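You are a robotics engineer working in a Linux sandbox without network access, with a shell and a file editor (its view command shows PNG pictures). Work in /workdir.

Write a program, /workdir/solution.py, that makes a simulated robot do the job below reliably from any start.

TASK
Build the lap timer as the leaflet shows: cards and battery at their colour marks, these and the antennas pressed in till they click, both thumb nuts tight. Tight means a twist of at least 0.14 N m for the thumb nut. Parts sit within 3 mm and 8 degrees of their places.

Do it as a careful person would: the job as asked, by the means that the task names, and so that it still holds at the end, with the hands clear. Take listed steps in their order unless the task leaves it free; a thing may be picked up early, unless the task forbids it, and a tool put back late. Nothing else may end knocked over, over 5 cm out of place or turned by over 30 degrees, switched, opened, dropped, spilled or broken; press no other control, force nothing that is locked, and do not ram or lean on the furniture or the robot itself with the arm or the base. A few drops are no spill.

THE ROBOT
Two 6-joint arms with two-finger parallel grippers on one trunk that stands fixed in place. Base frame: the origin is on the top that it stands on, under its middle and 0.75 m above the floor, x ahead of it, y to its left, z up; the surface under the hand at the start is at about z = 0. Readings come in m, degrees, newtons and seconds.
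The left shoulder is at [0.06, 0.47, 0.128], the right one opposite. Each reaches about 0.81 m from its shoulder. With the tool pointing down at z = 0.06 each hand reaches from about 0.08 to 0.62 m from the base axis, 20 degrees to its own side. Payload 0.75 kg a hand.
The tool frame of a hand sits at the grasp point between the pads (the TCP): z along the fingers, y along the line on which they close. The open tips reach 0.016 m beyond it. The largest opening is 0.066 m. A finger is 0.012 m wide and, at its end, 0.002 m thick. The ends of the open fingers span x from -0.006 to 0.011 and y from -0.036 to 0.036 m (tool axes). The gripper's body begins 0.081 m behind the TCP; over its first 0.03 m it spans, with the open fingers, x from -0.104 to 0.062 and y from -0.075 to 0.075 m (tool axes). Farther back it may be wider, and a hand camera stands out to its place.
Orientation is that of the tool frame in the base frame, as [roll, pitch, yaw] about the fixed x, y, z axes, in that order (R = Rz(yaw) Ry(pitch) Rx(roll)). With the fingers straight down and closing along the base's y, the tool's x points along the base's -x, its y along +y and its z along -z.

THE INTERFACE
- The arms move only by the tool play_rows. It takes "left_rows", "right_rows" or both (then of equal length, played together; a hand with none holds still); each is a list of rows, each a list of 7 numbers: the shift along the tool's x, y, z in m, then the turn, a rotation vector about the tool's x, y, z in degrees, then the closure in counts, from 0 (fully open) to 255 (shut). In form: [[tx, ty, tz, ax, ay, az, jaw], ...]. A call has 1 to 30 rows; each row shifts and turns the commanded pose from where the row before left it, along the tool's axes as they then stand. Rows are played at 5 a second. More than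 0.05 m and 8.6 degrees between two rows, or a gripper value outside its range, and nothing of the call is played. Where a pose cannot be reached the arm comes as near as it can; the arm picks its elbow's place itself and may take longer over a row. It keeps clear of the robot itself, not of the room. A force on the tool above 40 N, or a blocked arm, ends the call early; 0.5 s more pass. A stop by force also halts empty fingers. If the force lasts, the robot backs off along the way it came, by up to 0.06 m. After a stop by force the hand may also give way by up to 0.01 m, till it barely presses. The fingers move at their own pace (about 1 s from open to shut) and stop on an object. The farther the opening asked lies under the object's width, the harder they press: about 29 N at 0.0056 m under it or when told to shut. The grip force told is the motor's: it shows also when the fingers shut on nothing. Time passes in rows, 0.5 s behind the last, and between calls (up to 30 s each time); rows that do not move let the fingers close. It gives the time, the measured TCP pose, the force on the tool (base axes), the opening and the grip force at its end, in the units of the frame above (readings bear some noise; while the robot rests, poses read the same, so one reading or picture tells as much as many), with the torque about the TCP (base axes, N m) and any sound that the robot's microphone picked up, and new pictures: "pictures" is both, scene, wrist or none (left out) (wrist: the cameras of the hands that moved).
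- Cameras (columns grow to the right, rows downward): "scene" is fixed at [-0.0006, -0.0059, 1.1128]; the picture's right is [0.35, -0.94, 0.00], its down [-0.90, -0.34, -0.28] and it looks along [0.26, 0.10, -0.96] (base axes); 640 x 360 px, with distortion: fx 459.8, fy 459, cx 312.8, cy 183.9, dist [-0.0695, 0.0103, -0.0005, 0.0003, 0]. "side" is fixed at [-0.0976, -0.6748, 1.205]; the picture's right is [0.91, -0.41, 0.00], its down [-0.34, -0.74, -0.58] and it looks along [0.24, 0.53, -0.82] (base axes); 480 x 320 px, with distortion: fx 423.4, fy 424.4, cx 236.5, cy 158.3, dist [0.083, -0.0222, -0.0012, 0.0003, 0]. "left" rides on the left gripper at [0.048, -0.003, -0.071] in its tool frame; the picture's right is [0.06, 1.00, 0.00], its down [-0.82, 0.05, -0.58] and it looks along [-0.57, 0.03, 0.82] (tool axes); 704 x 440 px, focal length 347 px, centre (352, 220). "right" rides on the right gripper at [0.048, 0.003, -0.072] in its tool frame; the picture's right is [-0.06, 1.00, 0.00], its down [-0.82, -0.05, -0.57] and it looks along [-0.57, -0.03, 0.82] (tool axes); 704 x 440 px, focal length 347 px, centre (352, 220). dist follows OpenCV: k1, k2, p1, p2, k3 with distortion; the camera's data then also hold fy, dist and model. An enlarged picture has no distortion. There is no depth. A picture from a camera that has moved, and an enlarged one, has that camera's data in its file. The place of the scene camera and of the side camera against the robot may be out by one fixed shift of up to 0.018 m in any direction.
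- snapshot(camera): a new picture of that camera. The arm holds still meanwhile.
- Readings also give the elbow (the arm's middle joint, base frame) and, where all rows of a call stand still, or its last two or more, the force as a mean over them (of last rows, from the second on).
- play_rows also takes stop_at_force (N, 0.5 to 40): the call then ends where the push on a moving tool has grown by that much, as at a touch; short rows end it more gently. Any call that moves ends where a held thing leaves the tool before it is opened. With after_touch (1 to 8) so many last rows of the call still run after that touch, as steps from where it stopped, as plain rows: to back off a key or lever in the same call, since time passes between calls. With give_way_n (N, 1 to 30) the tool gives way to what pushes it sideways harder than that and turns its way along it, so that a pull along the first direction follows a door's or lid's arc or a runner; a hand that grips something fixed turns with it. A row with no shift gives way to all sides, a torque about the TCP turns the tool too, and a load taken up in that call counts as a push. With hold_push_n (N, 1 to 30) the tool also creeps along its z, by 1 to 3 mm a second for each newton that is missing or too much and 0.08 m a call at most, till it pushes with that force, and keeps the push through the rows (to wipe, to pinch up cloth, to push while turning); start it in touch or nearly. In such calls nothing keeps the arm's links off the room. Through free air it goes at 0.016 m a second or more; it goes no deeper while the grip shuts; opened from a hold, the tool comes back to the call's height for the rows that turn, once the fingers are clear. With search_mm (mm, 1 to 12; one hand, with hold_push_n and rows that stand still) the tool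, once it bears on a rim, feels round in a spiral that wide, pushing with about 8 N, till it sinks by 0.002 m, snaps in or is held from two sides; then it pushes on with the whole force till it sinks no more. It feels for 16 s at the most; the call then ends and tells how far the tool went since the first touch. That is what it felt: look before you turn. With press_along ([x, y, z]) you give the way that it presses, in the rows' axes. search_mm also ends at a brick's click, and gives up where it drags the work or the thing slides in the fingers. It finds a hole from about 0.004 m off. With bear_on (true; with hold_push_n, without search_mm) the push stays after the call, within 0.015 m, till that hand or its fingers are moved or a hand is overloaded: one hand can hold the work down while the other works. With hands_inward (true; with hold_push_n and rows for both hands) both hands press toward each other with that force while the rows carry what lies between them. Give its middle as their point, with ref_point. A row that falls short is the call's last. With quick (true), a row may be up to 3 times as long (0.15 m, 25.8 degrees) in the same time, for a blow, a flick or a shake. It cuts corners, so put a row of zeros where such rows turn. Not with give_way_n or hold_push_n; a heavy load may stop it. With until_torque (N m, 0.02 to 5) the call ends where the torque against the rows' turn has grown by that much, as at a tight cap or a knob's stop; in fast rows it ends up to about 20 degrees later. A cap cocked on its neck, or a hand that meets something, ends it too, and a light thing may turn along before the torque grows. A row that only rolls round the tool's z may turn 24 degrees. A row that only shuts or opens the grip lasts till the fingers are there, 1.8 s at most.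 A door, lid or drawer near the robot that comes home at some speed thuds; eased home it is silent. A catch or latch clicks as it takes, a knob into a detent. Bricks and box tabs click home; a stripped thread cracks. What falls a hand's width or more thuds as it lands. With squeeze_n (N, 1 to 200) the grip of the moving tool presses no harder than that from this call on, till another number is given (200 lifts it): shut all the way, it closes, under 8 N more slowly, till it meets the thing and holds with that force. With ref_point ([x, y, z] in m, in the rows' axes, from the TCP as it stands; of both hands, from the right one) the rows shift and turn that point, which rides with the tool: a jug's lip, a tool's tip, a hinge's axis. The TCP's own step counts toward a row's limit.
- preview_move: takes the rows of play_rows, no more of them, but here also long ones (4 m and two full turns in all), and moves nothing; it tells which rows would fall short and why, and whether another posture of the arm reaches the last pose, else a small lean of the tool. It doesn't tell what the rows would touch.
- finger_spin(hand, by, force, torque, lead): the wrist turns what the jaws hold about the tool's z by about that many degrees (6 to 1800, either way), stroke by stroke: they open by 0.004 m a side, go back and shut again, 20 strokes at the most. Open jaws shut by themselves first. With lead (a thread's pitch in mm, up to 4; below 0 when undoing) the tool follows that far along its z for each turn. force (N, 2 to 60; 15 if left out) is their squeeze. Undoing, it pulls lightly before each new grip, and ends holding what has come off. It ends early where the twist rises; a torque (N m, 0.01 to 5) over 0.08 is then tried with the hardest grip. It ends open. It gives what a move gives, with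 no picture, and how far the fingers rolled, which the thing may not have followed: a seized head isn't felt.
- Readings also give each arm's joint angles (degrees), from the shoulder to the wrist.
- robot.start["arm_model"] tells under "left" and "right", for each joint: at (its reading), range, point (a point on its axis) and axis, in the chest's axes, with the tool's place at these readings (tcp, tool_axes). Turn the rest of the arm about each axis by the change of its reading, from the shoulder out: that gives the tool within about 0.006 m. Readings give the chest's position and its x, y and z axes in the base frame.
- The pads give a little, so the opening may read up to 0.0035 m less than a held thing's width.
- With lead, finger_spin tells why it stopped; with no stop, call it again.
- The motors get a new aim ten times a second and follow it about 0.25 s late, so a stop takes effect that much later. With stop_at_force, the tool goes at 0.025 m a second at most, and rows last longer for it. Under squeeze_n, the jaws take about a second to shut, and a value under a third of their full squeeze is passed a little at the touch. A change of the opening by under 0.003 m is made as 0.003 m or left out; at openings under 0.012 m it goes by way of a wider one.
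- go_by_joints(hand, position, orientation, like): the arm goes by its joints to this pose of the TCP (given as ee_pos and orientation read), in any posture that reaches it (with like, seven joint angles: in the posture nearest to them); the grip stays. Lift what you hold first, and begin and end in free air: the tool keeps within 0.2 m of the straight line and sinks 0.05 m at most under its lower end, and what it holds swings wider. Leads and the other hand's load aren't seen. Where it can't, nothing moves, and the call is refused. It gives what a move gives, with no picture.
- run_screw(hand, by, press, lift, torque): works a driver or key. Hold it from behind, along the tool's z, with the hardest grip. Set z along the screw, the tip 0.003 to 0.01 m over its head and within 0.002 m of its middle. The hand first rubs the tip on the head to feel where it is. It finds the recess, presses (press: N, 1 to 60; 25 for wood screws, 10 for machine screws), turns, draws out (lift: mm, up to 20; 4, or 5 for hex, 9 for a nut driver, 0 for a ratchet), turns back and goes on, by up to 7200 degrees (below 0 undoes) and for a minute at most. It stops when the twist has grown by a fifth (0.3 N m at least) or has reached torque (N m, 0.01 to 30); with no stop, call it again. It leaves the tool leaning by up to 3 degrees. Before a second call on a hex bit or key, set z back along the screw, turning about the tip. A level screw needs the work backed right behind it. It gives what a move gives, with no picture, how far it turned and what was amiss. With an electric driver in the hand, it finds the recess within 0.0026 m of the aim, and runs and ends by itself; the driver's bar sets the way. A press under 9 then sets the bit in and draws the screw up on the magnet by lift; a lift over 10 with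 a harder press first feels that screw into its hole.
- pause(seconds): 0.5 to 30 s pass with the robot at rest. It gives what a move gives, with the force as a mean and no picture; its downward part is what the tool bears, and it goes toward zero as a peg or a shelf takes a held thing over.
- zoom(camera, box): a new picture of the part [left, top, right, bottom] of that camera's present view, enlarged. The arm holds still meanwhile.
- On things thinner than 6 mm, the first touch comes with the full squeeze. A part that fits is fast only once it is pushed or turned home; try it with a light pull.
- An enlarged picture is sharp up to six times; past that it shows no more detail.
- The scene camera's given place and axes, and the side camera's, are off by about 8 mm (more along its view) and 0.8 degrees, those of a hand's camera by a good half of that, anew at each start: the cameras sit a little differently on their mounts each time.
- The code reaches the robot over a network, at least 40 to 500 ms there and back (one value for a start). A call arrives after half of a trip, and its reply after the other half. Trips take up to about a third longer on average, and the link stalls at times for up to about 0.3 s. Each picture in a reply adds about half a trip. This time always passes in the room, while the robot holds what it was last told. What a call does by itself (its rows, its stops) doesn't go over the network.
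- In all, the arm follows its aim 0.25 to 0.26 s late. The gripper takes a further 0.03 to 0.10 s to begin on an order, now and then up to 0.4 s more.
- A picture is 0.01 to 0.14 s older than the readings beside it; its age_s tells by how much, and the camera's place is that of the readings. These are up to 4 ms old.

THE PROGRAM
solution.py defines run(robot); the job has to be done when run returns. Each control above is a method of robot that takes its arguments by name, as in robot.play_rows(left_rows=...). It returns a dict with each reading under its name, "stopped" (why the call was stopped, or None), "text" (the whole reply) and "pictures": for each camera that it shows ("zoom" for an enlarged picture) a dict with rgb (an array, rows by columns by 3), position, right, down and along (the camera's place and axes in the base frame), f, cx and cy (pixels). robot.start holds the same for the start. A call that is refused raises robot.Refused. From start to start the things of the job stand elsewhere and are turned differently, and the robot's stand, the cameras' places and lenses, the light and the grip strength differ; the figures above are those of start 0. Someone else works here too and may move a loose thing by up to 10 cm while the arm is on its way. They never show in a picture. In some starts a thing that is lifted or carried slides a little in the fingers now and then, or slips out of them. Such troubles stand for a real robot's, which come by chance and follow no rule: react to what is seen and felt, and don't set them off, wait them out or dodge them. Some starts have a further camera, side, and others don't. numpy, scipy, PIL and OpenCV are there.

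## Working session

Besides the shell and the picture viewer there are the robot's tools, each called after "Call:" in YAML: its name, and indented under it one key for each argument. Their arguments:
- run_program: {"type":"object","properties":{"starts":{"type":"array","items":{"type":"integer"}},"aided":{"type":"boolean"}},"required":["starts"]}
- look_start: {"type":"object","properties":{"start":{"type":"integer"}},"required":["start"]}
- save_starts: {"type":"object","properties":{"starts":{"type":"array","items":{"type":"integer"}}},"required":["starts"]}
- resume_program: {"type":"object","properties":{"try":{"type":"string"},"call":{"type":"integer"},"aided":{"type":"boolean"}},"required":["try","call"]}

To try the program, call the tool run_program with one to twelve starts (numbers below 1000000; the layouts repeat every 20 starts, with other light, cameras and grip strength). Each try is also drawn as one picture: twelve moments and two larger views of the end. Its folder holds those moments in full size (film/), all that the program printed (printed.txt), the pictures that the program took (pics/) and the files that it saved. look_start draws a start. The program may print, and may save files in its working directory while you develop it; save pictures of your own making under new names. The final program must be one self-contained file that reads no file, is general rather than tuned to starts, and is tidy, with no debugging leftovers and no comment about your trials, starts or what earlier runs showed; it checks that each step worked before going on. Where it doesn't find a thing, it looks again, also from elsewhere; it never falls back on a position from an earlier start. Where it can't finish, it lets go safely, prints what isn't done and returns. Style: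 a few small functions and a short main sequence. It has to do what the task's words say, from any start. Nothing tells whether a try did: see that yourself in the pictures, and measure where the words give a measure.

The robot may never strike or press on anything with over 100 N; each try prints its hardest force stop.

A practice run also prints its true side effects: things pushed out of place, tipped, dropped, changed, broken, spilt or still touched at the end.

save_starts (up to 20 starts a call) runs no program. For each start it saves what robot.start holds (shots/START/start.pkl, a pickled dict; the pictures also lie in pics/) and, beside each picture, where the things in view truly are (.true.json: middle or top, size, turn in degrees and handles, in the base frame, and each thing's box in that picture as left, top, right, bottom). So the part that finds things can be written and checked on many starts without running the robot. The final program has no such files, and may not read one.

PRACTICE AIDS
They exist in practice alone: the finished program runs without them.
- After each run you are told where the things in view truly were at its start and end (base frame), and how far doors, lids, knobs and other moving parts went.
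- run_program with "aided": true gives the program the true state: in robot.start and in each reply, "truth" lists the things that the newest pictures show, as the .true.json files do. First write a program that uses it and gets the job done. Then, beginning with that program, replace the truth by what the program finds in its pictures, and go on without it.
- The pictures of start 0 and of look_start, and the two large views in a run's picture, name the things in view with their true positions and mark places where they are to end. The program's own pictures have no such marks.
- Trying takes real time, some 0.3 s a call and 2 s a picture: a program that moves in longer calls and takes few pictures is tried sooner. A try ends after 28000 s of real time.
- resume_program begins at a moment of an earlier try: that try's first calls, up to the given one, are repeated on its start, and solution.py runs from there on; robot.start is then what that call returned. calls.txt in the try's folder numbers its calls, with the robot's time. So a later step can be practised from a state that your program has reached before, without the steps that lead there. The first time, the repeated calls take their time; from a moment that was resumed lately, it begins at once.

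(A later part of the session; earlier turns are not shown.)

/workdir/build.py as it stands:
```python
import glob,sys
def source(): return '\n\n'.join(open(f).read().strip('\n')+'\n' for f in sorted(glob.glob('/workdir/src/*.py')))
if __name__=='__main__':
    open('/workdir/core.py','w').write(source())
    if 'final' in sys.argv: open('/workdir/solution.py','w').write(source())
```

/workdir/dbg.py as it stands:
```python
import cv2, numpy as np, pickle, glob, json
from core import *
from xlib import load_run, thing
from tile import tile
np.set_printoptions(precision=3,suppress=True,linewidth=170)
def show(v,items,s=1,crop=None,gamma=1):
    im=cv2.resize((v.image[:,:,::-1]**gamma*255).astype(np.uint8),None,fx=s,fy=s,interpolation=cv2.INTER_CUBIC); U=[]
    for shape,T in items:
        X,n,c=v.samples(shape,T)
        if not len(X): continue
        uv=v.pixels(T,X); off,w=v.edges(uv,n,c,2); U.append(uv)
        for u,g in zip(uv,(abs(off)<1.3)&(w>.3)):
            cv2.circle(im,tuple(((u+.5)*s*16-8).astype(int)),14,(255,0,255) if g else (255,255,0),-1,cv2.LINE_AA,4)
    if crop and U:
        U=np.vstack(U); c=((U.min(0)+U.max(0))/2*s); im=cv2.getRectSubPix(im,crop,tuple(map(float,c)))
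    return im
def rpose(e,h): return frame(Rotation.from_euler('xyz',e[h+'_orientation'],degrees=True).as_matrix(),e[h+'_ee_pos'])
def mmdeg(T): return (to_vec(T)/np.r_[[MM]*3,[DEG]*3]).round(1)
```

```bash
cd /workdir && ls -la && wc -l src/*.py xcell.py solution.py build.py
```

```text
total 4788
drwxr-xr-x  9 agent agent    4096 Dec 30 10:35 .
drwxr-xr-x 22 root  root     4096 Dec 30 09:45 ..
drwxr-xr-x  2 agent agent    4096 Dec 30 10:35 __pycache__
-rw-r--r--  1 agent agent     813 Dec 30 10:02 a1.py
-rw-r--r--  1 agent agent     755 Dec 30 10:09 a2.py
-rw-r--r--  1 agent agent     215 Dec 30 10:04 a3.py
-rw-r--r--  1 agent agent    1405 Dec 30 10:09 a4.py
-rw-r--r--  1 agent agent    1708 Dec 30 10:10 a5.py
-rw-r--r--  1 agent agent     314 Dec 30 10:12 a6.py
-rw-r--r--  1 agent agent    2531 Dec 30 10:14 a7.py
-rw-r--r--  1 agent agent     274 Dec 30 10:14 a8.py
-rw-r--r--  1 agent agent     954 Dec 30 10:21 a9.py
-rw-r--r--  1 agent agent    2913 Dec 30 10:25 b1.py
-rw-r--r--  1 agent agent     489 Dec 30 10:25 b2.py
-rw-r--r--  1 agent agent     543 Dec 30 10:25 b3.py
-rw-r--r--  1 agent agent    4281 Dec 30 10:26 b4.py
-rw-r--r--  1 agent agent     871 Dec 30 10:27 b5.py
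-rw-r--r--  1 agent agent     930 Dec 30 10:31 b6.py
-rw-r--r--  1 agent agent     412 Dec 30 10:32 b7.py
-rw-r--r--  1 agent agent    1261 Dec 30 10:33 b8.py
-rw-r--r--  1 agent agent     281 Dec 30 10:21 build.py
-rw-r--r--  1 agent agent   16748 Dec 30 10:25 cal004.pkl
-rw-r--r--  1 agent agent   22938 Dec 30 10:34 core.py
-rw-r--r--  1 agent agent     976 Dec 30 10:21 dbg.py
-rw-r--r--  1 agent agent     454 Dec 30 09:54 mont.py
drwxr-xr-x  2 agent agent    4096 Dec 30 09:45 pics
-rw-r--r--  1 agent agent    3889 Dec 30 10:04 res004.pkl
-rw-r--r--  1 agent agent 4688043 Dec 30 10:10 res005.pkl
drwxr-xr-x 14 agent agent    4096 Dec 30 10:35 runs
drwxr-xr-x 22 agent agent    4096 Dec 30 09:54 shots
-rw-r--r--  1 agent agent    4100 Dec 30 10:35 solution.py
drwxr-xr-x  2 agent agent    4096 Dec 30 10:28 src
drwxr-xr-x  3 agent agent    4096 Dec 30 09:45 start0
-rw-r--r--  1 agent agent     756 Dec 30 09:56 tile.py
drwxr-xr-x  2 agent agent    4096 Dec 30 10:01 v
-rw-r--r--  1 agent agent    5991 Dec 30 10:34 xcell.py
-rw-r--r--  1 agent agent    8023 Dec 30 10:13 xfit.py
-rw-r--r--  1 agent agent    4366 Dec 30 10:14 xlib.py
  103 src/1_geometry.py
   81 src/2_shapes.py
  142 src/3_vision.py
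   29 src/4_parts.py
  116 src/5_robot.py
   87 xcell.py
   58 solution.py
    5 build.py
  621 total
```

```bash
cd /workdir && cat src/1_geometry.py src/2_shapes.py
```

```text
"""Builds the lap timer: cards, battery, cover, thumb nuts and antennas, in the leaflet's order."""
import itertools

import cv2
import numpy as np
from numpy.linalg import inv, norm
from scipy.ndimage import gaussian_filter1d
from scipy.spatial import ConvexHull
from scipy.spatial.transform import Rotation

MM, DEG = 1e-3, np.pi / 180
UP = np.array([0, 0, 1.0])


class Failed(Exception):
    """A step did not work; the text says what was seen or felt."""


# ---------------------------------------------------------------- geometry

def frame(axes=np.eye(3), origin=(0, 0, 0)):
    T = np.eye(4)
    T[:3, :3], T[:3, 3] = axes, origin
    return T


def shift(x=0, y=0, z=0):
    return frame(origin=(x, y, z))


def turn(axis, angle):
    """Rotation about "x", "y" or "z"; an array of angles gives an array of frames."""
    i, j = {"x": (1, 2), "y": (2, 0), "z": (0, 1)}[axis]
    T = np.tile(np.eye(4), np.shape(angle) + (1, 1))
    T[..., i, i] = T[..., j, j] = np.cos(angle)
    T[..., j, i], T[..., i, j] = np.sin(angle), -np.sin(angle)
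    return T


def apply(T, points):
    return np.asarray(points, float) @ T[:3, :3].T + T[:3, 3]


def to_vec(T):
    return np.r_[T[:3, 3], Rotation.from_matrix(T[:3, :3]).as_rotvec()]


def from_vec(v):
    return frame(Rotation.from_rotvec(v[3:]).as_matrix(), v[:3])


def unit(v):
    return v / (norm(v, axis=-1, keepdims=True) + 1e-12)


def ramp(x, low, high):
    return np.clip((x - low) / (high - low), 0, 1)


def spread(mm, degrees):
    """Covariance of a pose from its standard deviations along and about its own axes."""
    return np.diag(np.r_[np.ones(3) * mm * MM, np.ones(3) * degrees * DEG] ** 2)


def jacobian(function, x, step=1e-6):
    """How the frame function(x) moves, in its own axes, with each entry of x."""
    back = inv(function(x))
    moves = np.array([back @ function(x + d) for d in step * np.eye(len(x))])
    return np.c_[moves[:, :3, 3], moves[:, 2, 1], moves[:, 0, 2], moves[:, 1, 0]].T / step


# ---------------------------------------------------------------- kinematics

UPPER_ARM, FOREARM, HAND = np.array([0.06, 0, 0.3]), 0.3, 0.1997
TOOL_AXES = frame([[0, 0, 1], [0, 1, 0], [-1, 0, 0]])
JOINT_LOW = np.array([-150, -90, 24, -165, 15, -168]) * DEG
JOINT_HIGH = np.array([150, 65, 165, 165, 120, 168]) * DEG


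def links(mirror, q):
    """Frames of elbow, wrist and tool, from the shoulder; mirror is -1 for the left arm and 1 for the right."""
    q = np.moveaxis(q, -1, 0)
    elbow = turn("z", mirror * q[0]) @ turn("y", q[1]) @ shift(*UPPER_ARM)
    wrist = elbow @ turn("y", q[2] - np.pi / 2) @ turn("x", mirror * q[3]) @ shift(FOREARM)
    return elbow, wrist, wrist @ turn("y", q[4]) @ turn("x", mirror * q[5]) @ shift(HAND) @ TOOL_AXES


def joints_for(mirror, T):
    """Joint angles with the elbow up and the wrist bent down; NaN where T is out of reach."""
    wrist = T[..., :3, 3] - HAND * T[..., :3, 2]
    span, upper, crank = norm(wrist, axis=-1), norm(UPPER_ARM), np.arctan2(UPPER_ARM[0], UPPER_ARM[2])
    with np.errstate(invalid="ignore"):
        lean = np.arccos(wrist[..., 2] / span) - np.arccos((upper**2 + span**2 - FOREARM**2) / (2 * upper * span))
        bend = np.arccos((span**2 - upper**2 - FOREARM**2) / (2 * upper * FOREARM))
    heading = np.arctan2(wrist[..., 1], wrist[..., 0])
    R = turn("y", np.pi / 2 - lean - bend) @ turn("z", -heading) @ T @ TOOL_AXES.T
    return np.stack([mirror * heading, lean - crank, bend + crank,
                     mirror * np.arctan2(R[..., 1, 0], -R[..., 2, 0]), np.arccos(R[..., 0, 0].clip(-1, 1)),
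                     mirror * np.arctan2(R[..., 0, 1], R[..., 0, 2])], -1)


def in_range(q):
    return ((q >= JOINT_LOW) & (q <= JOINT_HIGH)).all(-1)
# ---------------------------------------------------------------- shapes (given in mm)

class Solid:
    """A convex body. With a colour, its outline is looked for in pictures."""

    def __init__(self, corners, colour=None):
        hull = ConvexHull(np.asarray(corners, float) * MM)
        self.corners, self.colour = hull.points[hull.vertices], colour
        self.planes = np.unique(hull.equations.round(6), axis=0)

    def hides(self, eye, points, margin):
        """Whether the way from the eye to each point leads through this body."""
        rate = (points - eye) @ self.planes[:, :3].T
        crossing = (margin - self.planes[:, :3] @ eye - self.planes[:, 3]) / np.where(rate == 0, 1e-12, rate)
        return np.where(rate < 0, crossing, 0).max(1) < np.where(rate >= 0, crossing, 1).min(1)


class Outline:
    """Points on a flat border, the way out of the colour at each, and the way the face looks."""

    def __init__(self, points, outward, colour, facing=UP):
        self.points, self.outward = np.array(points, float) * MM, np.array(outward, float)
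        self.colour, self.facing = colour, facing

    def placed(self, T):
        R = T[:3, :3]
        return Outline(apply(T, self.points) / MM, self.outward @ R.T, self.colour, R @ self.facing)

    def inverted(self):
        return Outline(self.points / MM, -self.outward, self.colour, self.facing)


def patch(x, y, z, length, width, colour, step=2.0):
    sides = [(1, 0, length, width), (-1, 0, length, width), (0, 1, width, length), (0, -1, width, length)]
    marks = [([x + i * a / 2 - j * t, y + j * a / 2 + i * t, z], [i, j, 0]) for i, j, a, b in sides
             for t in np.linspace(step / 2 - b / 2, b / 2 - step / 2, max(2, int(b / step)))]
    return Outline(*zip(*marks), colour)


def disc(x, y, z, diameter, colour):
    outward = turn("z", np.arange(16) * np.pi / 8)[:, :3, 0]
    return Outline(outward * diameter / 2 + [x, y, z], outward, colour)


def block(xs, ys, zs, colour=None, rounding=0.0):
    low, high = np.array([xs, ys, zs], float).T
    signs = np.array(list(itertools.product((-1, 1), repeat=3)))[:, None]
    bulges = unit(np.array(list(itertools.product((0, 1), repeat=3)))[1:])
    return Solid(((low + high) / 2 + signs * ((high - low) / 2 + rounding * (bulges - 1))).reshape(-1, 3), colour)


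def lathe(x, y, profile, colour=None):
    """A round body from (diameter, height) pairs."""
    ring = turn("z", np.arange(24) * np.pi / 12)[:, :3, 0]
    return Solid(np.vstack([ring * d / 2 + [x, y, z] for d, z in profile]), colour)


def finger_edges(opening):
    """The straight borders of both fingers as the hand's camera sees them, in tool axes."""
    edges = []
    for side in (1, -1):
        for a, b, outward, count in (((8.3, 0, 16), (-1.6, -0.1, 16), (0, -side, 0), 6),
                                     ((-1.6, -0.1, 16), (-18.4, 4.6, -30), (0, -side, 0), 30),
                                     ((8.5, 2.2, 15), (13.9, 14.2, -12), (1, 0, 0), 20)):
            a, b = (np.array([x, side * (y + opening / 2 / MM), z]) for x, y, z in (a, b))
            across = unit(np.cross(b - a, [48, 0, -71] - a))
            across *= np.sign(across @ outward)
            facing = unit(np.cross(b - a, across))
            facing *= np.sign(facing @ ([48, 0, -71] - a))
            edges.append(Outline(np.linspace(a, b, count + 2)[1:-1], [across] * count, "dark", facing))
    return edges


def finger_bodies(side):
    wedge = [(8.4, 0, 16), (-1.6, 0, 16), (8.4, 2, 16), (-1.6, 2, 16), (-31, 8, -64), (24, 8, -64), (-31, 37, -64),
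             (24, 37, -64)]
    return [Solid(np.multiply(wedge, [1, side, 1])), block((-31, 27.5), sorted((11 * side, 50 * side)), (-64, -46))]


FINGERS = {side: finger_bodies(side) for side in (1, -1)}
PAD = np.array([3.4, 0, 9]) * MM
```

```bash
cd /workdir && cat src/3_vision.py src/4_parts.py
```

```text
# ---------------------------------------------------------------- vision

HUES = {"red": (3, 12), "orange": (24, 11), "yellow": (52, 12), "blue": (220, 22), "purple": (278, 25),
        "brass": (39, 14), "green": (125, 40)}


def likeness(rgb, colour):
    """How well each pixel fits a named colour, from 0 to 1."""
    hsv = cv2.cvtColor(np.ascontiguousarray(rgb, np.float32), cv2.COLOR_RGB2HSV)
    hue, saturation, value = np.moveaxis(hsv, -1, 0)
    if colour == "dark":
        return ramp(value, 0.55, 0.4) * ramp(saturation * value, 0.16, 0.1)
    if colour == "pale":
        return ramp(value, 0.4, 0.55) * ramp(saturation, 0.3, 0.2)
    middle, width = HUES[colour]
    off = abs((hue - middle + 180) % 360 - 180)
    return ramp(off, width + 6, width - 2) * ramp(saturation, 0.22, 0.38) * ramp(value, 0.15, 0.3)


class View:
    """One picture. Poses of things are given in the camera's axes."""

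    def __init__(self, picture):
        self.image = picture["rgb"].astype(np.float32) / 255
        self.focal, self.centre = picture["f"], np.array([picture["cx"], picture["cy"]]) - 0.5
        axes = np.array([picture["right"], picture["down"], picture["along"]]).T
        self.told_pose = frame(Rotation.from_matrix(axes).as_matrix(), picture["position"])
        self.blockers, self.maps = [], {}

    def pixels(self, T, points):
        seen = apply(T, points)
        return seen[..., :2] / np.maximum(seen[..., 2:], 1e-3) * self.focal + self.centre

    def colour_map(self, colour):
        if colour not in self.maps:
            self.maps[colour] = likeness(cv2.GaussianBlur(self.image, (0, 0), 0.8), colour)
        return self.maps[colour]

    def border(self, part, T):
        """Points on a part's border as seen from here, and the outward way at each in the picture."""
        if isinstance(part, Solid):
            uv = self.pixels(T, part.corners)
            ring = cv2.convexHull(uv.astype(np.float32), returnPoints=False)[:, 0]
            ring = np.r_[ring, ring[0]]
            steps = np.diff(uv[ring], axis=0)
            way = np.r_[0, np.cumsum(norm(steps, axis=1))]
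            at = np.linspace(1e-6, way[-1], int(np.clip(way[-1] / 3, 12, 120)), endpoint=False)
            points = np.stack([np.interp(at, way, c) for c in part.corners[ring].T], 1)
            along, outward = steps[np.searchsorted(way, at) - 1], self.pixels(T, points) - uv.mean(0)
        else:
            visible = unit(inv(T)[:3, 3] - part.points) @ part.facing > 0.2
            points, way_out = part.points[visible], part.outward[visible] * 1e-4
            uv = self.pixels(T, points)
            along = self.pixels(T, points + np.cross(part.facing, way_out)) - uv
            outward = self.pixels(T, points + way_out) - uv
        across = unit(along[:, ::-1] * [1, -1])
        return points, across * np.sign((across * outward).sum(1))[:, None]

    def samples(self, shape, T):
        """The border points of a shape that are in plain view, their outward ways and their colours."""
        parts = [k for k, part in enumerate(shape) if part.colour]
        borders = [self.border(shape[k], T) for k in parts]
        points, across = (np.vstack(a) for a in zip(*borders))
        owner = np.repeat(parts, [len(b[0]) for b in borders])
        uv, eye = self.pixels(T, points), inv(T)[:3, 3]
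        free = (uv > 3).all(1) & (uv < np.array(self.image.shape[1::-1]) - 4).all(1) & (apply(T, points)[:, 2] > 0.02)
        for k, part in enumerate(shape):
            if isinstance(part, Solid):
                free &= (owner == k) | ~part.hides(eye, points, -0.2 * MM)
        for place, body in self.blockers:
            free &= ~body.hides(inv(place)[:3, 3], apply(inv(place) @ T, points), 0.7 * MM)
        return points[free], across[free], np.array([part.colour or "" for part in shape])[owner[free]]

    def edges(self, uv, across, colours, reach):
        """For each point, how far out the picture's edge of that colour lies, and how sure that is."""
        t = np.arange(-reach - 4, reach + 4.01, 0.5)
        line, sideways = uv[:, None] + t[:, None] * across[:, None], (across[:, ::-1] * [1, -1])[:, None]
        profile = sum(cv2.remap(self.image, (line + s * sideways).astype(np.float32), None, cv2.INTER_LINEAR,
                                borderMode=cv2.BORDER_REPLICATE) for s in (-1, 0, 1)) / 3
        slope, light_slope = (norm(gaussian_filter1d(p, 1.4, axis=1, order=1), axis=2) for p in (profile, profile**2.6))
        score = (slope >= np.roll(slope, 1, 1)) & (slope > np.roll(slope, -1, 1)) & (abs(t) <= reach)
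        score = score * slope / (slope + 0.03) * np.exp(-0.5 * (t / reach) ** 2)
        for colour in set(colours) - {"any"}:
            like = likeness(profile[colours == colour], colour)
            score[colours == colour] *= np.roll(like, 4, 1) * (1 - 0.85 * np.roll(like, -4, 1))
        rows, best = np.arange(len(uv)), score.argmax(1)
        near = (best[:, None] + np.arange(-2, 3)).clip(1, len(t) - 2)
        peak = near[rows, light_slope[rows[:, None], near].argmax(1)]
        a, b, c = (light_slope[rows, peak + k] for k in (-1, 0, 1))
        fine = (0.25 * (a - c) / np.minimum(a - 2 * b + c, -1e-9)).clip(-0.4, 0.4)
        return t[peak] + fine, ramp(score[rows, best], 0.1, 0.4)

    def slide(self, shape, T, span):
        """Moves a pose across the picture, by up to span pixels, to where the colours fit best."""
        points, across, colours = (a[::2] for a in self.samples(shape, T))
        if len(points) < 6:
            return T
        steps = np.arange(-span, span + 1.0, 3)
        moves, uv = np.stack(np.meshgrid(steps, steps), -1).reshape(-1, 1, 2), self.pixels(T, points)
        score = np.zeros(len(moves))
        for colour, side in itertools.product(set(colours) - {"any"}, (1, -1)):
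            probes = (moves + (uv - 3 * side * across)[colours == colour]).astype(np.float32)
            blurred = cv2.GaussianBlur(self.colour_map(colour), (0, 0), 2)
            score += side * cv2.remap(blurred, probes, None, cv2.INTER_LINEAR).sum(1)
        move = moves[(score * (1 - 0.2 * (moves[:, 0] ** 2).sum(1) / span**2)).argmax(), 0]
        return shift(*move * apply(T, points)[:, 2].mean() / self.focal) @ T

    def fit(self, shape, guess, doubt, start=None, reaches=(12, 8, 5, 3, 2, 2)):
        """Lays a shape's borders on the picture's edges; doubt is the covariance of the guess."""
        T, prior = guess if start is None else start, inv(doubt)
        for reach in reaches:
            points, across, colours = self.samples(shape, T)
            if len(points) < 8:
                return Fit(T, doubt, 0, 0)
            uv = self.pixels(T, points)
            offset, sure = self.edges(uv, across, colours, reach)
            goal = uv + offset[:, None] * across
            for scale in np.array([1, 0.5, 0.25, 0.25]) * reach:
                miss, seen = ((goal - self.pixels(T, points)) * across).sum(1), apply(T, points)
                pull = self.focal / seen[:, 2:] * np.c_[across, -(across * seen[:, :2]).sum(1) / seen[:, 2]] @ T[:3, :3]
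                J = np.c_[pull, np.cross(points, pull)]
                weight = sure / (1 + (miss / max(scale, 0.7)) ** 2) ** 2 / max(1.5, scale) ** 2
                H = J.T @ (weight[:, None] * J) + prior
                T = T @ from_vec(np.linalg.solve(H, J.T @ (weight * miss) - prior @ to_vec(inv(guess) @ T)))
        hits = int(((sure > 0.3) & (abs(miss) < 1.3)).sum())
        return Fit(T, inv(H), hits, hits / len(points))

    def best_fit(self, shape, guess, doubt):
        """A fit that searches as widely as the guess is doubtful."""
        span = 3 * np.sqrt(np.trace(doubt[:3, :3])) * self.focal / norm(guess[:3, 3])
        fits = [self.fit(shape, guess, doubt, reaches=(8, 5, 3, 2, 2))]
        if span > 12:
            fits += [self.fit(shape, guess, doubt, self.slide(shape, shift(z=depth * MM) @ guess, min(span, 90)),
                              (20, 12, 8, 5, 3, 2, 2)) for depth in (-12, 0, 12)]
        return max(fits, key=lambda fit: fit.hits)


class Fit:
    """A fitted pose, its covariance, and the number and share of border points that met an edge."""

    def __init__(self, pose, doubt, hits, share):
        self.pose, self.doubt, self.hits, self.share = pose, doubt, hits, share
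# ---------------------------------------------------------------- the parts (origin: middle of the face they sit on)

CARD_SLOTS = {"red": -80, "yellow": -44, "blue": -8, "orange": 28}
SOCKETS, STUDS = (-81, -27, 27, 81), (-112, 112)
PLATE_TOP, BOARD_TOP, COVER_HEIGHT, STUD_TOP = 16.0, 18.5, 39.0, 62.5

BASE = [block((-128, 128), (-56, 56), (0, PLATE_TOP - 0.5)), patch(0, -18, 17.1, 208, 48, "green", 4),
        patch(72, -38, 17.5, 26, 7.6, "red"),
        *(patch(x, y, 17.5, 20, 8.4, colour) for colour, x in CARD_SLOTS.items() for y in (-36.8, 0.8)),
        *(disc(x, 38, 16.3, size, colour) for x in SOCKETS for size, colour in ((14.4, "brass"), (5.8, "dark"))),
        *(lathe(x, -18, [(4.3, PLATE_TOP), (4.3, STUD_TOP)]) for x in STUDS)]

BATTERY = [block((-11, 11), (-12.4, 22), (0.1, 29.9), "dark", 1.7), block((-11, 11), (-22, -12.4), (0, 30), "red", 1.7),
           *(lathe(0, y, [(size, 0), (size, -6), (size - 1.5, -7)], "brass") for y, size in ((-9.5, 4.1), (9.5, 2.6)))]

COVER = [block((-122, 122), (-29, 29), (0, COVER_HEIGHT), "any", 0.5),
         *(patch(11 * i, 11 * j, 39.1, 11, 11, "dark", 3.5) for i in range(-7, 8) for j in (-1, 0, 1) if (i + j) % 2),
         *(disc(x, 0, 39.1, 6.1, "any") for x in STUDS)]

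NUT = [lathe(0, 0, [(18.8, 0), (20, 0.6), (20, 12.4), (18.8, 13)], "brass"), disc(0, 0, 13.1, 6.2, "any")]

ANTENNA = [lathe(0, 0, [(16, 49.3), (18, 50.3), (18, 63.3), (13, 66)], "purple"),
           lathe(0, 0, [(5.8, 10.7), (5.8, 49.3)], "dark"), lathe(0, 0, [(11.5, 0), (11.5, 10.7)], "brass")]


def card_shape(colour):
    shields = [patch(-side * 11, 0, 4.55, 14, 22, colour).inverted().placed(turn("y", side * np.pi / 2))
               for side in (1, -1)]
    return [block((-4.05, 4.05), (-16.9, 16.9), (0, 30), colour, 0.9), block((-4.5, 4.5), (-11, 11), (4, 18)), *shields]
```

```bash
cd /workdir && cat src/5_robot.py xcell.py build.py
```

```text
# ---------------------------------------------------------------- calibration

class Calibration:
    """Kalman filter for what the readings leave out: the errors of arms and cameras, and the base's place."""

    ARM = np.r_[[2 * DEG] * 6, [2 * MM] * 3, [0.25 * DEG] * 3, [0.5 * MM] * 3, [8 * MM] * 3, [DEG] * 3]
    SLICES = {"left": slice(0, 21), "right": slice(21, 42), "scene": slice(42, 48), "base": slice(48, 51)}

    def __init__(self):
        self.state = np.zeros(51)
        self.doubt = np.diag(np.r_[self.ARM, self.ARM, [12 * MM] * 3, [0.7 * DEG] * 3, np.zeros(3)] ** 2)

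    def of(self, name):
        return self.state[self.SLICES[name]]

    def base(self):
        return shift(*self.of("base")[:2]) @ turn("z", self.of("base")[2])

    def predict(self, function):
        """A pose that depends on the state, its Jacobian and its covariance."""
        kept = self.state

        def at(state):
            self.state = state
            return function()

        J = jacobian(at, kept)
        return at(kept), J, J @ self.doubt @ J.T

    def learn(self, view, shape, function, noise):
        """Fits a shape whose pose before the camera the function predicts, and takes the lesson from a good fit."""
        guess, J, doubt = self.predict(function)
        doubt = 1.001 * doubt + noise
        fit = view.best_fit(shape, guess, doubt)
        if fit.share > 0.6 and fit.hits > 40:
            gain = self.doubt @ J.T @ inv(doubt)
            self.state = self.state + gain @ to_vec(inv(guess) @ fit.pose)
            self.doubt = self.doubt - gain @ (doubt - fit.doubt) @ gain.T
        return fit


# ---------------------------------------------------------------- arms

OPEN = 0.066


class Arm:
    """One arm. Poses are true ones; q holds the joints as read, aim the joints as commanded."""

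    def __init__(self, cell, name):
        self.cell, self.name, self.mirror = cell, name, -1 if name == "left" else 1
        self.shoulder = shift(0.06, -self.mirror * 0.47, 0.128)
        self.read(cell.robot.start)
        self.mount = inv(self.told_pose(self.q)) @ View(cell.robot.start["pictures"][name]).told_pose
        self.aim, self.jaw, self.load = self.q, 0, None
        self.lag = np.array([[-0.35, -0.95, -0.5, -0.15, -0.25, -0.25], [0.35, 0.35, 0.35, 0.15, 0.25, 0.25]]) * DEG

    def read(self, reply):
        axes = Rotation.from_euler("xyz", reply[self.name + "_orientation"], degrees=True).as_matrix()
        q = joints_for(self.mirror, inv(self.shoulder) @ frame(axes, reply[self.name + "_ee_pos"]))
        rounded = np.delete(reply[self.name + "_joint angles"], 2) * DEG
        self.q = q if abs(q - rounded).max() < DEG else rounded
        self.opening = reply[self.name + "_gripper_width"]

    def told_pose(self, q):
        return self.shoulder @ links(self.mirror, q)[2]

    def pose(self, q=None):
        error = self.cell.calibration.of(self.name)
        tool = links(self.mirror, (self.q if q is None else q) + error[:6])[2]
        return self.shoulder @ from_vec(error[6:12]) @ tool @ shift(*error[12:15])

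    def solve(self, T):
        error = self.cell.calibration.of(self.name)
        return joints_for(self.mirror, inv(self.shoulder @ from_vec(error[6:12])) @ T @ shift(*-error[12:15])) - error[:6]

    def eye(self):
        """The camera's pose in the tool's axes."""
        return self.mount @ from_vec(self.cell.calibration.of(self.name)[15:])

    def play(self, rows, **options):
        return self.cell.call("play_rows", **{self.name + "_rows": np.array(rows).tolist()}, **options)

    def with_lag(self, goal):
        """The aim at which the joints, dragged by friction, come to rest at the goal."""
        way = goal - self.q
        return np.where(abs(way) < 0.04 * DEG, self.aim, goal + np.where(way > 0, self.lag[1], self.lag[0]))

    def note_lag(self, before):
        for side, sign in enumerate((-1, 1)):
            moved = sign * (self.q - before) > 0.3 * DEG
            self.lag[side, moved] += 0.5 * (self.aim - self.q - self.lag[side])[moved]

    def swing(self, goal):
        """Goes to these joint angles through free air."""
        before, self.aim = self.q, self.with_lag(goal)
        T = self.told_pose(self.aim)
        self.cell.call("go_by_joints", hand=self.name, position=T[:3, 3].tolist(),
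                       orientation=Rotation.from_matrix(T[:3, :3]).as_euler("xyz", degrees=True).tolist(),
                       like=np.insert(self.aim / DEG, 2, 0).tolist())
        self.note_lag(before)

    def glide(self, T, step=15 * MM, **options):
        """Moves the tool straight to a pose."""
        before, aim = self.q, self.with_lag(self.solve(T))
        move = to_vec(inv(self.told_pose(self.aim)) @ self.told_pose(aim))
        count = int(min(30, max(norm(move[:3]) / step, norm(move[3:]) / (6 * DEG)) + 1))
        rows = [[*Rotation.from_rotvec(-move[3:] * k / count).apply(move[:3] / count), *move[3:] / count / DEG, self.jaw]
                for k in range(count)]
        reply, self.aim = self.play(rows, **options), aim
        self.note_lag(before)
        return reply

    def grip(self, opening, **options):
        self.jaw = int(np.clip(255 * (1 - opening / OPEN), 0, 255))
        return self.play([[0] * 6 + [self.jaw]], **options)
"""experiment cell"""
from dbg import *
import os,time
class XCell:
    def __init__(s,robot):
        s.robot=robot; s.calibration=Calibration(); s.n=0; s.f=open('log.pk','wb'); s.txt=open('log.txt','w',buffering=1); s.last=robot.start; s.truth={}
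        s.arms=[Arm(s,'left'),Arm(s,'right')]; s.left,s.right=s.arms; s.note('start',{},robot.start); s.k=0
        b=thing(robot.start,'timer base')[0]; c=s.calibration
        c.state[48:]=[*b['centre'][:2],b['yaw']*DEG]; c.doubt[48:,48:]=np.diag([MM,MM,.5*DEG])**2
        for a in s.arms: c.learn(View(robot.start['pictures'][a.name]),finger_edges(a.opening),lambda:inv(a.eye()),spread(.1,.05))
    def say(s,*a): print(*a,file=s.txt)
    def note(s,name,kw,r):
        d={k:v for k,v in r.items() if k!='pictures'}; d['pictures']={c:{k:v for k,v in p.items() if k!='rgb'} for c,p in r.get('pictures',{}).items()}
        d.update(call=name,kw=kw,n=s.n,state=s.calibration.state.copy()); pickle.dump(d,s.f); s.f.flush(); s.n+=1
    def call(s,name,**kw):
        r=getattr(s.robot,name)(**kw); s.note(name,kw,r)
        if 'left_ee_pos' in r:
            s.last=r
            for a in s.arms: a.read(r)
        ex=[l for l in r['text'].split('\n') if not l.startswith(('time','left','right','chest')) and 'age_s' not in l]
        if r['stopped'] or ex: s.say('   ',s.n-1,name,ex)
        return r
    def brief(s,a,tag,T=None):
        P=a.pose(); s.say(s.n-1,f"t{s.last['time']:.1f}",tag,'pos',(P[:3,3]/MM).round(1),*([] if T is None else ['err',((P[:3,3]-T[:3,3])/MM).round(1),(Rotation.from_matrix(P[:3,:3]@T[:3,:3].T).as_rotvec()/DEG).round(1)]),'F',s.last[a.name+'_contact_force'],'w',a.opening,s.last[a.name+'_grip_force'])
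    def view(s,a,others=()):
        v=View(a.play([[0]*6+[a.jaw]],pictures='wrist')['pictures'][a.name]); v.cam=a.pose()@a.eye()
        v.blockers=[(inv(a.eye())@shift(y=k*a.opening/2),b) for k in(1,-1) for b in FINGERS[k]]+[(inv(v.cam)@T,p) for T,sh in others for p in sh if isinstance(p,Solid)]
        return v
    def save(s,v,items,tag):
        cv2.imwrite(f'd{s.k:03d}_{tag}.jpg',show(v,items,1.5)); s.k+=1
    def base(s,a,v=None,tag='base'):
        v=v or s.view(a); c=s.calibration; fn=lambda:inv(a.pose()@a.eye())@c.base(); g=fn()
        f=c.learn(v,BASE,fn,spread(.3,.1)); s.say('  base',f.hits,round(f.share,2),mmdeg(inv(g)@f.pose)); s.save(v,[(BASE,f.pose)],tag); v.cam=a.pose()@a.eye(); return v
    def see(s,a,v,shape,T,doubt,tag):
        g=inv(v.cam)@T; f=v.best_fit(shape,g,doubt); s.say('  see',tag,f.hits,round(f.share,2),mmdeg(inv(g)@f.pose),'sd',(np.sqrt(np.diag(f.doubt))/np.r_[[MM]*3,[DEG]*3]).round(2)); s.save(v,[(shape,f.pose)],tag)
        return v.cam@f.pose
    def settle(s,a,T,tol=1*MM,n=5,tag='settle',**kw):
        for i in range(n):
            a.glide(T,**kw); s.brief(a,tag,T); e=(a.pose()-T)[:3,3]
            if norm(e*[1,1,.5])<tol: break
    def calibrate(s,a,B=None):
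        B=s.calibration.base(); c=apply(B,[0,-.01,.017]); d=c-a.shoulder[:3,3]; hd=np.arctan2(d[1],d[0])
        for roll,tilt,side,dist in((0,35,0,.17),(70,20,15,.1),(-70,25,-15,.1),(140,30,0,.08),(0,10,0,.1)):
            T=shift(*c)@turn('z',hd)@turn('x',side*DEG)@turn('y',-tilt*DEG)@turn('z',roll*DEG)@DOWN@shift(z=-dist)
            q=a.solve(T)
            if not in_range(q): s.say('skip',roll,q/DEG); continue
            a.swing(q); s.brief(a,'cal',T); s.base(a)
    def held(s,a,sh,G,H,tag,v=None,wide=1):
        H=shift(*PAD)@from_vec(to_vec(shift(*-PAD)@H@G@shift(*PAD))*[1,0,1,0,1,0])@inv(G@shift(*PAD))
        J=jacobian(lambda d:shift(*PAD)@from_vec(d)@shift(*-PAD)@H,np.zeros(6))
        H=inv(a.pose())@s.see(a,v or s.view(a),sh,a.pose()@H,J@spread(np.array([1.5*wide,.2,1.5*wide]),np.array([.3,2*wide,.3]))@J.T,tag)
        s.say('  H',mmdeg(shift(*-PAD)@H@G@shift(*PAD))); return H
    def pick(s,a,sh,T,G,w,tag,doubt=spread(2,1),others=(),lift=.05):
        a.grip(w); a.swing(a.solve(shift(z=.03)@T@G@shift(z=-.05))); a.glide(T@G@shift(z=-.04))
        T=s.see(a,s.view(a,others),sh,T,doubt,tag)
        s.settle(a,T@G@shift(z=-.024),n=2)
        T=s.see(a,s.view(a,others),sh,T,doubt/4,tag)
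        s.settle(a,T@G,n=3); a.grip(0); s.brief(a,'shut',T@G); H=inv(a.pose())@T
        a.glide(shift(z=lift)@a.pose()); s.brief(a,'lifted')
        return s.held(a,sh,G,H,tag+'_held')
    def press(s,a,T,depth,force,tag):
        way=a.told_pose(a.aim)[:3,:3].T@(a.told_pose(a.q)@inv(a.pose()))[:3,:3]@-UP; n=int(depth/.004)
        r=a.play([[*way*depth/n,0,0,0,a.jaw]]*n,stop_at_force=force); s.brief(a,tag,T)
        a.aim=a.q if r['stopped'] else joints_for(a.mirror,links(a.mirror,a.aim)[2]@shift(*way*depth))
        return r
    def insert(s,a,sh,G,H,place,offs,tag,others=(),force=25,hover=.010,model=None):
        seat=lambda:s.calibration.base()@place
        a.swing(a.solve(shift(z=.08)@seat()@inv(H))); a.glide(shift(z=hover+.015)@seat()@inv(H))
        v=s.view(a,[(a.pose()@H,sh),*others]); s.base(a,v); v.blockers=v.blockers[:4]; H=s.held(a,sh,G,H,tag+'_held',v)
        for off in offs:
            T=s.calibration.base()@shift(off[0]*MM,off[1]*MM)@place@inv(H); s.say('OFFSET',off)
            s.settle(a,shift(z=hover)@T,tol=.6*MM)
            r=s.press(a,T,.05,force,'pressed')
            if 'snap' in r.get('heard','') or (a.pose()-T)[2,3]<.002: break
            a.glide(shift(z=hover+.004)@T); s.brief(a,'back',T); H=s.held(a,sh,G,H,tag+'_held')
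        return H
    def leave(s,a,w):
        T=a.pose(); a.grip(w); s.brief(a,'open',T); a.glide(T@shift(z=-.04)); s.brief(a,'away'); a.glide(shift(z=.04)@a.pose())
def grasp(point,closing,approach):
    y,z=np.array(closing,float),np.array(approach,float); return frame(np.c_[np.cross(y,z),y,z],np.array(point)*MM)@shift(*-PAD)
def tilted(G,deg): return G@shift(*PAD)@turn('y',deg*DEG)@shift(*-PAD)
DOWN=turn('y',np.pi)
def readlog(d):
    d=glob.glob(f'/workdir/runs/{d}*')[0]; f=open(d+'/log.pk','rb'); L=[]
    while True:
        try: L.append(pickle.load(f))
        except EOFError: return L
import glob,sys
def source(): return '\n\n'.join(open(f).read().strip('\n')+'\n' for f in sorted(glob.glob('/workdir/src/*.py')))
if __name__=='__main__':
    open('/workdir/core.py','w').write(source())
    if 'final' in sys.argv: open('/workdir/solution.py','w').write(source())
```

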